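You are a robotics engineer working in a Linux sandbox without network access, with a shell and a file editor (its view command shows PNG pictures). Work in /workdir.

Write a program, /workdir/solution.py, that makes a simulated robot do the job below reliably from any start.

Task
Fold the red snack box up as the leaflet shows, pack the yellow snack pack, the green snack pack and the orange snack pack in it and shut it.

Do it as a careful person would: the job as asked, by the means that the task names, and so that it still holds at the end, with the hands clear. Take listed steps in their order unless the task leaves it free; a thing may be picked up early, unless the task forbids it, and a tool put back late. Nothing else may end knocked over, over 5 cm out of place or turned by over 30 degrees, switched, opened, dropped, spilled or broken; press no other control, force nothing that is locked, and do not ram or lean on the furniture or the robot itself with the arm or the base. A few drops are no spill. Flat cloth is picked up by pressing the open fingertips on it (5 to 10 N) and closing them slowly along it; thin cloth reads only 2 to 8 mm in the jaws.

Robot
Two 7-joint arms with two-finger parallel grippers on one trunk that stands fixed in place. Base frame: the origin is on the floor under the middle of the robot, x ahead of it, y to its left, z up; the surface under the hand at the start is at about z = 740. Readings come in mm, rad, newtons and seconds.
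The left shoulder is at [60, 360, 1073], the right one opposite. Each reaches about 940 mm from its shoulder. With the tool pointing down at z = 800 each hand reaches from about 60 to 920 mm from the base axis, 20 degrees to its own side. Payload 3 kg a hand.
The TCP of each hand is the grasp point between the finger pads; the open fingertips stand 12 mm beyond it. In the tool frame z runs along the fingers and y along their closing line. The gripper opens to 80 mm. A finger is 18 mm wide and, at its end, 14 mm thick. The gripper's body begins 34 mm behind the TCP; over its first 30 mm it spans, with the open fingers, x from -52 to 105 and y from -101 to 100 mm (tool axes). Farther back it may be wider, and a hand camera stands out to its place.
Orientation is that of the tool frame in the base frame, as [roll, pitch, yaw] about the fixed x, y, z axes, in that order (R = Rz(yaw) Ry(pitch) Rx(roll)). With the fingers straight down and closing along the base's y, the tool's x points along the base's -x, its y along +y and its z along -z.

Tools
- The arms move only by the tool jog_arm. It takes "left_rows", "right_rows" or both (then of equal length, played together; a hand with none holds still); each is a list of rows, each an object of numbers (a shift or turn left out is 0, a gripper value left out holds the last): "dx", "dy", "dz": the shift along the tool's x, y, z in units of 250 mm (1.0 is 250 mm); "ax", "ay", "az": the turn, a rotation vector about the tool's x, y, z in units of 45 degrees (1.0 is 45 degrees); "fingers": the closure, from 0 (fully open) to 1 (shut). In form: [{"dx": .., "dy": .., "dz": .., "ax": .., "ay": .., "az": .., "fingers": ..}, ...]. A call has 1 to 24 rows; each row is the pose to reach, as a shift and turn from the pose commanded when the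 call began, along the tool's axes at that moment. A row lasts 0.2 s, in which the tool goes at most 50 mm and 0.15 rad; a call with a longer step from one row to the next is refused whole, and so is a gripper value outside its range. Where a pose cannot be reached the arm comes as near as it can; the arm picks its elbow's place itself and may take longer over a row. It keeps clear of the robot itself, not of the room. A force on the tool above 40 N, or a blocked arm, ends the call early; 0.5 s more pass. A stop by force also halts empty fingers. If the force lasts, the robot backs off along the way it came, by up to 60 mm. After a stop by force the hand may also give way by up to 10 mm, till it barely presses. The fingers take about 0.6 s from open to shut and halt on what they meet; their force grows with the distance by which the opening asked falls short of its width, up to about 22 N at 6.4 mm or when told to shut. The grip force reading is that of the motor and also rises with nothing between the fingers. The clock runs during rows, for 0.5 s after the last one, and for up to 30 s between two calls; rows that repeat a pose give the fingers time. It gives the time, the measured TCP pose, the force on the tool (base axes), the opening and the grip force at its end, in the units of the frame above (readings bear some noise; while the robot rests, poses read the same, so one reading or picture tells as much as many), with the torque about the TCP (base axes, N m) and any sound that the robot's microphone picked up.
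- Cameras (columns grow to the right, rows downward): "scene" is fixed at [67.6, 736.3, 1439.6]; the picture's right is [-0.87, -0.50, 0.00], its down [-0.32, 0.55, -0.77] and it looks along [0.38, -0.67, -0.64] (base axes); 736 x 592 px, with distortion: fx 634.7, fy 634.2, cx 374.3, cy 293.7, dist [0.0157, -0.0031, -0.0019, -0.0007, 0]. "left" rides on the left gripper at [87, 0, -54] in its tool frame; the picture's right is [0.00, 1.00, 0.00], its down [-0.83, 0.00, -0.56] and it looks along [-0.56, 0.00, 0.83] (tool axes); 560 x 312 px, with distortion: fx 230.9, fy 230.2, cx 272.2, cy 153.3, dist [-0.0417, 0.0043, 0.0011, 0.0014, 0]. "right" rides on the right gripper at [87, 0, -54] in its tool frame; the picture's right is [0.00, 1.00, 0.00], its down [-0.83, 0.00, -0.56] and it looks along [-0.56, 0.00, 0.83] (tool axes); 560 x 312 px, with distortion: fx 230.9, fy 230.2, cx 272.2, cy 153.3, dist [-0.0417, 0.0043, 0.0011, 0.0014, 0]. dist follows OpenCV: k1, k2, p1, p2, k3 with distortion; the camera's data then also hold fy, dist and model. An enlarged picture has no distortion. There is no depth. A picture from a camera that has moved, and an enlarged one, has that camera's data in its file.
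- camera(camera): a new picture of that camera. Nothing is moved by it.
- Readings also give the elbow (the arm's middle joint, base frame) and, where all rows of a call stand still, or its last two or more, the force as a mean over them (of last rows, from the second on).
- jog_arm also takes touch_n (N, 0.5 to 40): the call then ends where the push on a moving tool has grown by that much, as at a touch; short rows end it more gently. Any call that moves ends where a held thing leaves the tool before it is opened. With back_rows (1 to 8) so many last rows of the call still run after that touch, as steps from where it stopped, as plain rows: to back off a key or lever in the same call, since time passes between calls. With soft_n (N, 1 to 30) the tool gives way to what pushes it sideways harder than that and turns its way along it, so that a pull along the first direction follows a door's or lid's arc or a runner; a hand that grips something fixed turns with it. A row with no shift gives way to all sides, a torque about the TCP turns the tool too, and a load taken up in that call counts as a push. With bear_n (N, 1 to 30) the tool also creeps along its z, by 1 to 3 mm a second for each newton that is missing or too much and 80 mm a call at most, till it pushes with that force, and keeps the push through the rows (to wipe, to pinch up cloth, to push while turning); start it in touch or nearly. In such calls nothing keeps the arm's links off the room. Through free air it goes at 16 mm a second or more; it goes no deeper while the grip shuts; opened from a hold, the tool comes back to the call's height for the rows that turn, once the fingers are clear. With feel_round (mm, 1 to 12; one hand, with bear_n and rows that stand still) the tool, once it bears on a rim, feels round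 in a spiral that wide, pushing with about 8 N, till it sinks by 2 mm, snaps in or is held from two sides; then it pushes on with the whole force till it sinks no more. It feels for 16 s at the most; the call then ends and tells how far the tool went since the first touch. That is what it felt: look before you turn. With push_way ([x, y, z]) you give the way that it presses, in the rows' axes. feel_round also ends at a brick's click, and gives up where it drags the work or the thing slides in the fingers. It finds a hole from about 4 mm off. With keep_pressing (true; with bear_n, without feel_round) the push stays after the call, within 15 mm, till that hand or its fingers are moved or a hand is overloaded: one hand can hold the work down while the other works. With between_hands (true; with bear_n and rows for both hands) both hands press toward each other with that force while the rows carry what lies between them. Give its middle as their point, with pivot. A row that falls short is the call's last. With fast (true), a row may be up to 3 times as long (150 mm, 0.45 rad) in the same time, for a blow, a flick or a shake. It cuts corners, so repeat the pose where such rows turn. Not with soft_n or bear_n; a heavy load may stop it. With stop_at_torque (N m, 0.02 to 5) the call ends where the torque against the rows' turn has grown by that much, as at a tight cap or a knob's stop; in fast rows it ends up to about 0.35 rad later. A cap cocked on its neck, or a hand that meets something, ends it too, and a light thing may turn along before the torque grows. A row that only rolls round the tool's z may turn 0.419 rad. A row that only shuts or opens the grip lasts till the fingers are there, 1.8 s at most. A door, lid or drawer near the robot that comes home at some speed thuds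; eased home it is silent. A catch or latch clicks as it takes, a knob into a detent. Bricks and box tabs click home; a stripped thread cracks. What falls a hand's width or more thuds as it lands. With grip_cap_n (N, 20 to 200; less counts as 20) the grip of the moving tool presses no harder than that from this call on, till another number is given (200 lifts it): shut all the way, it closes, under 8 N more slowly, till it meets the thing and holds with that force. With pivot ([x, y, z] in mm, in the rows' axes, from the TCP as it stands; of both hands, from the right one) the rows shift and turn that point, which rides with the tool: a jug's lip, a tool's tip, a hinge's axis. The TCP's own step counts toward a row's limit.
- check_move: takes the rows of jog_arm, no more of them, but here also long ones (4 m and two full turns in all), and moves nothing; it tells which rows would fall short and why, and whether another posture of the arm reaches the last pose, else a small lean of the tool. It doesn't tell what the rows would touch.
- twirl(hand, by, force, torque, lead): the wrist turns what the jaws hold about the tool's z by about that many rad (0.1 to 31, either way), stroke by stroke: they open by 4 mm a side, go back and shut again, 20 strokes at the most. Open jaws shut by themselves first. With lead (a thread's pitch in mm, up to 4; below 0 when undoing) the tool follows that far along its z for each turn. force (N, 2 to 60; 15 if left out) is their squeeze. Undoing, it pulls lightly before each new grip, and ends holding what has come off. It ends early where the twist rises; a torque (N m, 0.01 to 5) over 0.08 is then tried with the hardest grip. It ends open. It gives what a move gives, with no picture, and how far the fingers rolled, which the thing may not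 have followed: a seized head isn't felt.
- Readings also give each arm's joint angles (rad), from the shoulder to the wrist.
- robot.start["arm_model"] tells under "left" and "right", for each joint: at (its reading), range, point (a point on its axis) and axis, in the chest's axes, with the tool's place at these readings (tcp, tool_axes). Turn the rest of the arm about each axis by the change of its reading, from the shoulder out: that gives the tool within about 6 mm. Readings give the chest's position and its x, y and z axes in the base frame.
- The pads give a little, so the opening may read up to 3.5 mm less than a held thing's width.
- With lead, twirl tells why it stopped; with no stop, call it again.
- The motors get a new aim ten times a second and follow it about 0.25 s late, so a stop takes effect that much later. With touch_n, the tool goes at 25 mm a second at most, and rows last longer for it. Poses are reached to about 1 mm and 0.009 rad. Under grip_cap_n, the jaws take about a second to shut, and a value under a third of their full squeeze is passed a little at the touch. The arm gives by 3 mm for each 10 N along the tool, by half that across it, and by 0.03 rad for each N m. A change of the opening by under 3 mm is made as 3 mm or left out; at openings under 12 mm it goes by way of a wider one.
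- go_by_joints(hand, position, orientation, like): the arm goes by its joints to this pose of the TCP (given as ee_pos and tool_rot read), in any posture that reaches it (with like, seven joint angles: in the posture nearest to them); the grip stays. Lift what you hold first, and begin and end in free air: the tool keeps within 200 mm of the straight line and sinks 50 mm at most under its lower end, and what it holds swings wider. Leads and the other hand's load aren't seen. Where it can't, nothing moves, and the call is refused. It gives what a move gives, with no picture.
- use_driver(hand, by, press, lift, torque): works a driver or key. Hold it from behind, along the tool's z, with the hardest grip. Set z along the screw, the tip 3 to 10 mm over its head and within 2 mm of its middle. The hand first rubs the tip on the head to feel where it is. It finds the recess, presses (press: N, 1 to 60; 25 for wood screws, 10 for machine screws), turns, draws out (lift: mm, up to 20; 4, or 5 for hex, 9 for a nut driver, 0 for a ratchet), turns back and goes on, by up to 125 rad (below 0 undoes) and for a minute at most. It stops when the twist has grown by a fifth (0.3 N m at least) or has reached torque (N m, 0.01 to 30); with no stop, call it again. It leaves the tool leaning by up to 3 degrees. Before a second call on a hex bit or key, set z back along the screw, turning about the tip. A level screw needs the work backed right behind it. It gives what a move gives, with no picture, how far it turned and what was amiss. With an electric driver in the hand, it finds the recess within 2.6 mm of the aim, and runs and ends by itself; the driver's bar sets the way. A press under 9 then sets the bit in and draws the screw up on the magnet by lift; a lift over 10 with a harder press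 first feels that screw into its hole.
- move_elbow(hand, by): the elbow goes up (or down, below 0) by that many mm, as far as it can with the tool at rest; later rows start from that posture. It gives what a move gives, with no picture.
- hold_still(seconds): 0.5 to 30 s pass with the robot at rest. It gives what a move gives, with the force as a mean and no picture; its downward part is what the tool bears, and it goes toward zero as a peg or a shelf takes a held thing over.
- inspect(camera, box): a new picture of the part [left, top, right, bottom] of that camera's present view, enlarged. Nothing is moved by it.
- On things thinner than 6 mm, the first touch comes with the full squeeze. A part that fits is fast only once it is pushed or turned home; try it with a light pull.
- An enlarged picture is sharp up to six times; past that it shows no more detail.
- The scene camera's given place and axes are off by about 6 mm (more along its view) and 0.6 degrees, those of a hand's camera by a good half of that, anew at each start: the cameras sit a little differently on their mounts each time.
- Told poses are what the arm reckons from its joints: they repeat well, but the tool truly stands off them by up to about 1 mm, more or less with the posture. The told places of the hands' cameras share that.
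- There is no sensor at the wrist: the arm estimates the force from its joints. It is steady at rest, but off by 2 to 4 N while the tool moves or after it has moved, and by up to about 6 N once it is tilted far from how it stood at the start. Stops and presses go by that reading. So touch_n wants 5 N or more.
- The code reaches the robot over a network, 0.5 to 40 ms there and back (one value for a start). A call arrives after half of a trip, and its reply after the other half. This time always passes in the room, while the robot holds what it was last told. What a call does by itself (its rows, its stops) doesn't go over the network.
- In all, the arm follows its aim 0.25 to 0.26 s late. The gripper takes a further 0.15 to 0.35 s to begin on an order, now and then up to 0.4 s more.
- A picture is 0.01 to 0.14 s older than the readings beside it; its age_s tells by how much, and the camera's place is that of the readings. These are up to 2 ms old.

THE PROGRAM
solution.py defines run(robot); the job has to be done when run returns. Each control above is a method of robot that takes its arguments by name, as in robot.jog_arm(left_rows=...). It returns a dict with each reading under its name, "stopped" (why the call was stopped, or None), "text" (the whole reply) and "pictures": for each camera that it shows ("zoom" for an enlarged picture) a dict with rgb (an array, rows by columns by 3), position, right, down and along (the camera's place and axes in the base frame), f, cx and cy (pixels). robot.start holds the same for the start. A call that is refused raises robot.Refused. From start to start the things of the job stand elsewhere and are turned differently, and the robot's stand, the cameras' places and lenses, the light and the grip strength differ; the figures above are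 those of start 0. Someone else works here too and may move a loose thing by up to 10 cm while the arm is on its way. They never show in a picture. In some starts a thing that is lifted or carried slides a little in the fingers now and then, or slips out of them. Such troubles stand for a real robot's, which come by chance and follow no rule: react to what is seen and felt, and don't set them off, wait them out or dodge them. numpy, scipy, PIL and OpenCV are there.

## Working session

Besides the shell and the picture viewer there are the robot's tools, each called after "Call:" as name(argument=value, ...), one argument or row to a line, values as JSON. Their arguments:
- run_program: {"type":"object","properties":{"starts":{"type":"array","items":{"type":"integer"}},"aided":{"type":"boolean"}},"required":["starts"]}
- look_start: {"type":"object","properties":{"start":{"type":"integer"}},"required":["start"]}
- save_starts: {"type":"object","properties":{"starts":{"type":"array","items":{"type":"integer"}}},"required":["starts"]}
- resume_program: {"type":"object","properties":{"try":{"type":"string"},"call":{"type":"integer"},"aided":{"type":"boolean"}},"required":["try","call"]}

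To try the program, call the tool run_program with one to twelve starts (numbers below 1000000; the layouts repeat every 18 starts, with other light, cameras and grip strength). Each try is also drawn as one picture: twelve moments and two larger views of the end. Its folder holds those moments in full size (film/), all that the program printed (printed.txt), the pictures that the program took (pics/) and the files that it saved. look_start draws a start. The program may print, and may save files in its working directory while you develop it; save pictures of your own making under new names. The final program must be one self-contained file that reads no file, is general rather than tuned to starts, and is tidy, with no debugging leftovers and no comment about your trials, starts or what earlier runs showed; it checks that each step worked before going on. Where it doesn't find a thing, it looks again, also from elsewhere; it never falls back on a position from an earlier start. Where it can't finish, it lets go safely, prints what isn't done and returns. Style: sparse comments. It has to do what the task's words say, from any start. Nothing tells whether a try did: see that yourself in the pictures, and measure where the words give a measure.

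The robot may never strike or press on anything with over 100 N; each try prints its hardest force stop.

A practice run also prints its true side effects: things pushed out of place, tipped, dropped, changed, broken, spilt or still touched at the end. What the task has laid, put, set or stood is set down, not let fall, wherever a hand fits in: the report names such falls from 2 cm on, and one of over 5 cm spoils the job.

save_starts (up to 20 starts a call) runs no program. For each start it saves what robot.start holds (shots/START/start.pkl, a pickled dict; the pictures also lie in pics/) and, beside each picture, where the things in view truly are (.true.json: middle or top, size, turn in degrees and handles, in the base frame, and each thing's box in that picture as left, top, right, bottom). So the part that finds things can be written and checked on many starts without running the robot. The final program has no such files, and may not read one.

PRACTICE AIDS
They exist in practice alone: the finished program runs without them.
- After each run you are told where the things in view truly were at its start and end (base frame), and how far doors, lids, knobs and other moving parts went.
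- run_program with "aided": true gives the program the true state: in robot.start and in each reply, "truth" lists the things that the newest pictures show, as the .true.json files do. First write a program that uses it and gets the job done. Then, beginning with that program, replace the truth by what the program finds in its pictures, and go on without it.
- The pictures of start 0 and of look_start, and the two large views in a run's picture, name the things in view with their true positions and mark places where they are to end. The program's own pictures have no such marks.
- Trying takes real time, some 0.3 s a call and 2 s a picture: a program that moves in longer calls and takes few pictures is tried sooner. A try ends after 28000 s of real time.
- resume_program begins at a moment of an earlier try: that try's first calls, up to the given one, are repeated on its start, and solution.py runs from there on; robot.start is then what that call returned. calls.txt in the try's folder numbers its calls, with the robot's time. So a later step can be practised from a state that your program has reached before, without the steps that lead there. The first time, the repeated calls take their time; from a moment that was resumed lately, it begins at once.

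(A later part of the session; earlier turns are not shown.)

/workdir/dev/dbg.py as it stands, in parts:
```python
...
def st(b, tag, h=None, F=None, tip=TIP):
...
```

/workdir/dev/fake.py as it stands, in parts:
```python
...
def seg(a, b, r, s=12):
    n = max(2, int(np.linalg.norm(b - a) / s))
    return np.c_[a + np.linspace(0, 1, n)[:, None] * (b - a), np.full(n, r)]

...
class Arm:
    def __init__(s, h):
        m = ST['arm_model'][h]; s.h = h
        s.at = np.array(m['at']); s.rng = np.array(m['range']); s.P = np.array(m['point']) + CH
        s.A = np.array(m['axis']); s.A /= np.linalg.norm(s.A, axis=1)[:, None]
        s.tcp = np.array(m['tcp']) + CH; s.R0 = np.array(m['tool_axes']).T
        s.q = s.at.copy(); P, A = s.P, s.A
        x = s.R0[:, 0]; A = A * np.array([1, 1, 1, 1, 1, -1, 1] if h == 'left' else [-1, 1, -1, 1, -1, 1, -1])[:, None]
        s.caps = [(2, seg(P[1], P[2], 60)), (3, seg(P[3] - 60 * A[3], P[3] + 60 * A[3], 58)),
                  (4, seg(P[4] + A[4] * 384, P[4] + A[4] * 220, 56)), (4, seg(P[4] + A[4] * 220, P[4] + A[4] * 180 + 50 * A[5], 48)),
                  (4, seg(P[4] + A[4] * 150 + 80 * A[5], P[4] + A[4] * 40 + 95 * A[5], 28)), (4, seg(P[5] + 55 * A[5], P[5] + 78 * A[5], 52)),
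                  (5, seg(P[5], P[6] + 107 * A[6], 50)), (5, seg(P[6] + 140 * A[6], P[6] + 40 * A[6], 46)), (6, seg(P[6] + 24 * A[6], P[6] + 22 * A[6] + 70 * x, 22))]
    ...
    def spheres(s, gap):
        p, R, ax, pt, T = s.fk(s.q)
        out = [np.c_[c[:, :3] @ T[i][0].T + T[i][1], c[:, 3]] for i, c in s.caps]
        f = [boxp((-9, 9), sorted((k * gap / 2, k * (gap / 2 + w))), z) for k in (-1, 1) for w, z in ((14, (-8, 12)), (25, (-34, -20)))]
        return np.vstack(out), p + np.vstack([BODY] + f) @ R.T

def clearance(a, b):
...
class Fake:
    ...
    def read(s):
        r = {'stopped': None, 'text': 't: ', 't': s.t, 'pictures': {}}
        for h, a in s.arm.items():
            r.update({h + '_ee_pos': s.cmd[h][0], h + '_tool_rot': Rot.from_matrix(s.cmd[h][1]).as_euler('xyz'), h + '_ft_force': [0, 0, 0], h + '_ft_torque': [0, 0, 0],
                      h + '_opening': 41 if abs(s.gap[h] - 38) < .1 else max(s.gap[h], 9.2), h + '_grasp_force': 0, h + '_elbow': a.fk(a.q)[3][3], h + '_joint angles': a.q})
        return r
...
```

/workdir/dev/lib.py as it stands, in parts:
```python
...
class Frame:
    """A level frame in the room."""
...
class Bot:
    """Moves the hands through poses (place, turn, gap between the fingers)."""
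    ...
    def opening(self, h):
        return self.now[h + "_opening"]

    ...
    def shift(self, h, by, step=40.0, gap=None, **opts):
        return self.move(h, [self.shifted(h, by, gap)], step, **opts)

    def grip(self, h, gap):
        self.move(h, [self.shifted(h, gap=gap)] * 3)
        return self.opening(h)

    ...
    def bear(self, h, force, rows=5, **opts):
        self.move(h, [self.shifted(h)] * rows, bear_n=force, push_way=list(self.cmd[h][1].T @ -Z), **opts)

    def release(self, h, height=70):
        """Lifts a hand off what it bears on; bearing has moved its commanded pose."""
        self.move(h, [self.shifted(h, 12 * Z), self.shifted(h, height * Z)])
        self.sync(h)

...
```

View /workdir/runs/053_start17/pics/240_zoom.png

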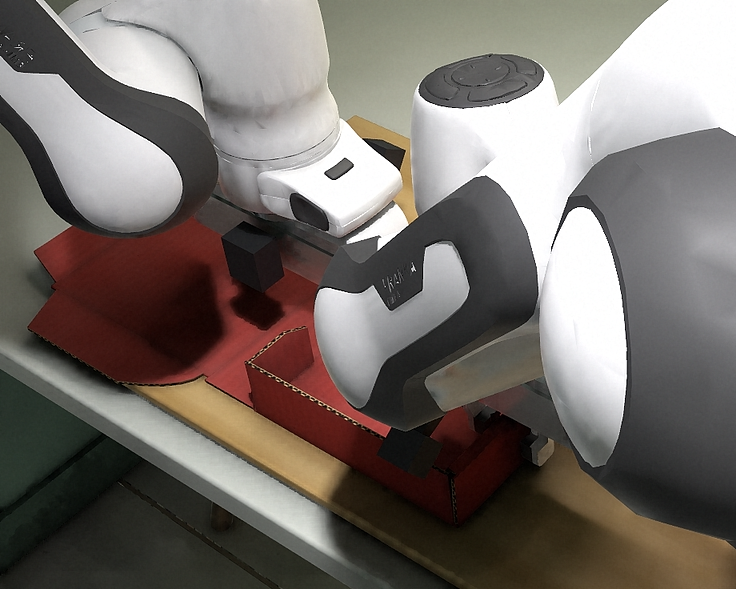

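```bash
cd /workdir/dev && python3 - <<'E'
s=open('fake.py').read()
s=s.replace("s.caps = [(2, seg(P[1], P[2], 60)),","s.caps = [(0, seg(P[0] - [0, 0, 300], P[0], 70)), (0, seg(P[0] - 60 * A[1], P[0] + 60 * A[1], 60)), (2, seg(P[1], P[2], 60)),")
open('fake.py','w').write(s)
E
cat > k3.py <<'E'
from fake import *
import sys
def at(run,t,g=(80,0)):
    L=[l.split() for l in open('../runs/%s/joints.txt'%run)]
    l=[x for x in L if x[1]=='left' and float(x[0])<t][-1]; r=[x for x in L if x[1]=='right' and float(x[0])<t][-1]
    A,B=Arm('left'),Arm('right'); A.q=np.array(l[2:9],float); B.q=np.array(r[2:9],float)
    a,b=A.spheres(g[0]),B.spheres(g[1]); print(run,t,{k:round(v) for k,v in clearance(a,b).items() if v<1e3},clearance.at, l[-9:], r[-6:])
for a in sys.argv[2:]: at(sys.argv[1],float(a))
E
python3 k3.py 053_start3 84 88 91 93 95.2 95.9 99.9; grep -n "fold the sides" -A22 ../runs/052_start3/printed.txt | cut -c1-170
```

```text
053_start3 84.0 {'arms': 54, 'Larm-Rhand': 53, 'Rarm-Lhand': 148} [  96.  312. 1073.   60.] [ 209.  218. 1010.   46.] ['274.000', '444.100', '1305.200', '418.700', '216.700', '769.000', '-180.589', '19.994', '-0.293'] ['208.100', '217.200', '769.300', '89.530', '0.025', '0.229']
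053_start3 88.0 {'arms': 62, 'Larm-Rhand': 58, 'Rarm-Lhand': 135} [ 380.  217. 1004.   52.] [221. 202. 966.  50.] ['274.000', '444.100', '1305.200', '418.700', '216.700', '769.000', '-180.589', '19.994', '-0.293'] ['219.300', '216.500', '758.400', '89.587', '0.092', '0.114']
053_start3 91.0 {'arms': 41, 'Larm-Rhand': 66, 'Rarm-Lhand': 130, 'hands': 46} [ 380.  217. 1004.   52.] [ 237.  217. 1001.   50.] ['274.000', '444.100', '1305.200', '418.700', '216.700', '769.000', '-180.589', '19.994', '-0.293'] ['236.700', '216.100', '793.900', '89.702', '0.092', '0.171']
053_start3 93.0 {'arms': 58, 'Larm-Rhand': 54, 'Rarm-Lhand': 146} [  96.  312. 1073.   60.] [ 208.  217. 1001.   46.] ['274.000', '444.100', '1305.200', '418.700', '216.700', '769.000', '-180.589', '19.994', '-0.293'] ['208.600', '216.300', '760.400', '89.702', '-0.091', '0.115']
053_start3 95.2 {'arms': 18, 'Larm-Rhand': 53, 'Rarm-Lhand': 173} [  96.  312. 1073.   60.] [ 152.  218. 1015.   46.] ['274.000', '444.100', '1305.200', '418.700', '216.700', '769.000', '-180.589', '19.994', '-0.293'] ['234.900', '216.300', '789.100', '89.867', '-20.029', '0.339']
053_start3 95.9 {'arms': 20, 'Larm-Rhand': 54, 'Rarm-Lhand': 171} [  96.  312. 1073.   60.] [ 154.  217. 1014.   46.] ['274.000', '444.100', '1305.200', '418.700', '216.700', '769.000', '-180.589', '19.994', '-0.293'] ['235.200', '216.500', '789.400', '89.395', '-19.973', '0.094']
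053_start3 99.9 {'arms': 17, 'Larm-Rhand': 51, 'Rarm-Lhand': 176} [  96.  312. 1073.   60.] [ 149.  218. 1014.   46.] ['274.000', '444.100', '1305.200', '418.700', '216.700', '769.000', '-180.589', '19.994', '-0.293'] ['231.800', '217.200', '787.900', '89.415', '-20.086', '0.205']
27:=== fold the sides call 89 t=118
28-   ! t=133.6 stopped in row 6 (left hand): the force on the tool passed its limit at 40 N (the readings are from after the stop); the commanded pose is now the measure
29-stand the near side up: stopped in row 6 (left hand): the force on the tool passed its limit at 40 N (the readings are from after the stop); the commanded pose is now 
30-FAIL call 96 t=134 box 366,223,753 y-2 t0 
31-SEE#20 l share 0.98 at 372.1 224.4 -1.0 err -0.9 -0.6 0.0 nS=3(-0) nFE=-2(0) nBE=-2(0)
32-   elbow t=166 right swing 21 at [ 206. -134. 1258.]
33-in z0=-3.8 t=170 [-45.5   9.6  -3.4] F[-5.6 -0.3 -0.6] box 374,225,753 y-1 t0 
34-up t=172 [-27.2   9.   31.7] F[-8.2 -0.8 -0.9] box 377,224,753 y-1 t0 nS=46
35-out t=174 box 377,224,753 y-1 t0 nS=19
36-53 t=177 [-26.    9.5  31.8] F[-7.7  1.3 -0.5] box 377,224,753 y-1 t0 nS=46
37-   ! t=183.9 right off by [-1.3  0.4 12.7] F [-10.4 -12.   25.2]
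38-top t=184 [37.3  9.3 22.5] F[-10.4 -12.   25.2] box 378,224,753 y-1 t0 nS=148 nFE=-30 nBE=-30
39-held t=187 [39.9  9.5 17.9] F[-5.9 -5.4 14.8] box 378,224,753 y-1 t0 nS=157 nFE=-65 nBE=-60
40-rest t=190 box 378,224,753 y-1 t0 nS=89 nFE=-33 nBE=-30
41-   elbow t=200 right swing 0 at [   1. -362. 1394.]
42-SEE#21 l share 0.95 at 375.8 224.2 -1.1 err -0.2 -0.8 -0.1 nS=90(89) nFE=16(-33) nBE=-31(-30)
43-   elbow t=214 right swing 23 at [ 221. -182. 1294.]
44-in z0=0.1 t=223 [-47.1   8.7   1.3] F[10.  -1.4 -2.9] box 376,226,753 y-1 t0 fS=3
45-up t=226 [-27.4   7.4  37.2] F[8.5 2.5 0.5] box 375,227,753 y-1 t0 fS=52
46-out t=228 box 375,227,753 y-1 t0 fS=22
47-53 t=230 [-25.8   8.3  31.6] F[ 6.6  0.8 -4.8] box 375,227,754 y-1 t1 fS=50
48-   ! t=237.3 left off by [ 4.4  0.2 12.5] F [-0.2  6.7 31.4]
49-top t=237 [34.2  8.7 22.3] F[-0.2  6.7 31.4] box 375,227,753 y-1 t0 fS=149 fFE=-33 fBE=-33
```

```bash
cd /workdir/dev && grep -o "'z': [0-9.]*" ../runs/053_start17/states.txt | tail -1; cat > e5.py <<'E'

def run(robot):
    b = Bot(robot); h = "right"; F = Frame((487.5, 275.3, 752.2), -0.1)
    g = lambda: "gap %.1f grip %.1f" % (b.opening(h), b.now["right_grasp_force"])
    st(b, "start " + g(), h, F)
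    b.grip(h, 6.5); st(b, "weak " + g(), h, F)
    for force in (10, 16, 22, 29):
        b.bear(h, force, 8); st(b, "bear %d " % force + g(), h, F)
        if "click" in b.now["text"]: print([k for k in b.now if k not in robot.start]); break
    b.shift(h, 7 * Z); st(b, "eased", h, F)
    b.grip(h, 60); st(b, "open", h, F)
    b.release(h, 80); st(b, "up", h, F)
E
cat lib.py see.py fold.py pack.py lid.py job.py dbg.py e5.py > ../solution.py
```

```text
'z': 752.4
```

Call:
resume_program(
  try="053_start17",
  call=197,
  aided=true,
)

```text
start 17: the program ran to its end; ended at 429 s after 6 calls; force stops 0; side effects: order is still touched; order lid is still touched; picture: runs/054_start17/film.png
truly, at the start (base frame, mm): red snack box middle [512.0, 243.0, 753.0], turned -2.0 degrees; yellow snack pack middle [623.0, -132.0, 762.0], turned -87.0 degrees; red snack box inside top [512.0, 244.0, 755.0], turned -2.0 degrees; green snack pack middle [554.0, -160.0, 762.0], turned 80.0 degrees; orange snack pack middle [459.0, -28.0, 762.0], turned -144.0 degrees; red snack box back wall middle [516.0, 359.0, 753.0], turned to -0.0 degrees (shut 90.0, open 0.0); red snack box inner wall middle [506.0, 71.0, 753.0], turned to 0.0 degrees (shut 90.0, open 0.0); red snack box left back ear middle [406.0, 362.0, 753.0], turned to 0.0 degrees (shut 90.0, open 0.0); red snack box left side middle [401.0, 246.0, 753.0], turned to 0.0 degrees (shut 90.0, open 0.0); red snack box right back ear middle [627.0, 354.0, 753.0], turned to 0.0 degrees (shut 90.0, open 0.0); red snack box wall top middle [507.0, 98.0, 753.0], turned to -0.0 degrees (shut 90.0, open 0.0); red snack box right side middle [623.0, 239.0, 753.0], turned to 0.0 degrees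 (shut 90.0, open 0.0); red snack box right front ear middle [619.0, 121.0, 753.0], turned to -0.0 degrees (shut 90.0, open 0.0); red snack box lid middle [520.0, 470.0, 753.0], turned to -0.0 degrees (shut 90.0, open 0.0); order box board middle [539.0, 168.0, 746.0], turned -90.0 degrees; red snack box front wall middle [508.0, 126.0, 753.0], turned to -0.0 degrees (shut 90.0, open 0.0)
truly, at the end (base frame, mm): red snack box middle [489.0, 275.0, 753.0], turned 0.0 degrees; yellow snack pack middle [623.0, -132.0, 762.0], turned -87.0 degrees; red snack box inside top [489.0, 277.0, 755.0], turned 0.0 degrees; green snack pack middle [554.0, -160.0, 762.0], turned 80.0 degrees; orange snack pack middle [459.0, -28.0, 762.0], turned -144.0 degrees; red snack box back wall middle [489.0, 391.0, 753.0], turned to -0.0 degrees (shut 90.0, open 0.0); red snack box wall top middle [488.0, 187.0, 803.0], turned to 79.7 degrees (shut 90.0, open 0.0); red snack box right back ear middle [547.0, 363.0, 777.0], turned to 89.1 degrees (shut 90.0, open 0.0); red snack box inner wall middle [488.0, 190.0, 780.0], turned to 99.3 degrees (shut 90.0, open 0.0); red snack box front wall middle [488.0, 183.0, 778.0], turned to 89.5 degrees (shut 90.0, open 0.0); red snack box left back ear middle [430.0, 364.0, 778.0], turned to 89.1 degrees (shut 90.0, open 0.0); red snack box left front ear middle [431.0, 187.0, 778.0], turned to 89.6 degrees (shut 90.0, open 0.0); red snack box lid middle [489.0, 502.0, 753.0], turned to 0.0 degrees (shut 90.0, open 0.0); red snack box right front ear middle [545.0, 186.0, 777.0], turned to 89.6 degrees (shut 90.0, open 0.0); order box board middle [539.0, 168.0, 746.0], turned -90.0 degrees; red snack box right lid wing middle [591.0, 505.0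, 754.0], turned to 0.2 degrees (shut 90.0, open 0.0)
truly, parts that move: red snack box back wall turns from 90 (shut) to 0 (open) degrees: -0 at the start, -9 to 2.2 on the way, -0 at the end; red snack box inner wall turns from 90 (shut) to 0 (open) degrees: 0 at the start, 0 to 109.8 on the way, 99.3 at the end; red snack box left back ear turns from 90 (shut) to 0 (open) degrees: 0 at the start, -59.1 to 153.4 on the way, 89.1 at the end; red snack box left side turns from 90 (shut) to 0 (open) degrees: 0 at the start, 0 to 156.1 on the way, 90.1 at the end; red snack box right back ear turns from 90 (shut) to 0 (open) degrees: 0 at the start, -63.7 to 153.1 on the way, 89.1 at the end; red snack box wall top turns from 90 (shut) to 0 (open) degrees: -0 at the start, -0.1 to 98 on the way, 79.7 at the end; red snack box right side turns from 90 (shut) to 0 (open) degrees: 0 at the start, 0 to 156.2 on the way, 91.2 at the end; red snack box right front ear turns from 90 (shut) to 0 (open) degrees: -0 at the start, -56.7 to 171.9 on the way, 89.6 at the end
start gap 9.1 grip 38.0 t=418 [-10.7 -88.6  13.3] F[ 0.3 -4.9  7.3] box 488,275,753 y0 t0 nS=90 nFE=90 fFE=90 nBE=89 fBE=89 FW=90 WT=70 IW=110
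weak gap 9.3 grip 16.0 t=420 [-10.7 -88.6  13.3] F[-0.9 -2.2 -0.9] box 488,275,753 y0 t0 
bear 10 gap 9.4 grip 16.2 t=422 [-10.6 -88.6  12.8] F[-2.5 -5.3  9.6] box 488,275,753 y0 t0 WT=75 IW=106
   HEARD heard: click, click
bear 16 gap 9.4 grip 15.9 t=424 [-10.6 -88.4  12. ] F[-4.5 -8.2 15.7] box 488,275,753 y0 t0 WT=80 IW=101
['heard']
eased t=424 [-10.6 -88.5  12. ] F[-0.4 -2.6  2.1] box 488,275,753 y0 t0 
open t=427 [-10.8 -88.7  12.4] F[ 0.7  0.  -1.1] box 489,275,753 y0 t0 
up t=429 [-10.8 -88.3  90.4] F[ 1.4 -1.  -0.7] box 489,275,753 y0 t0
```

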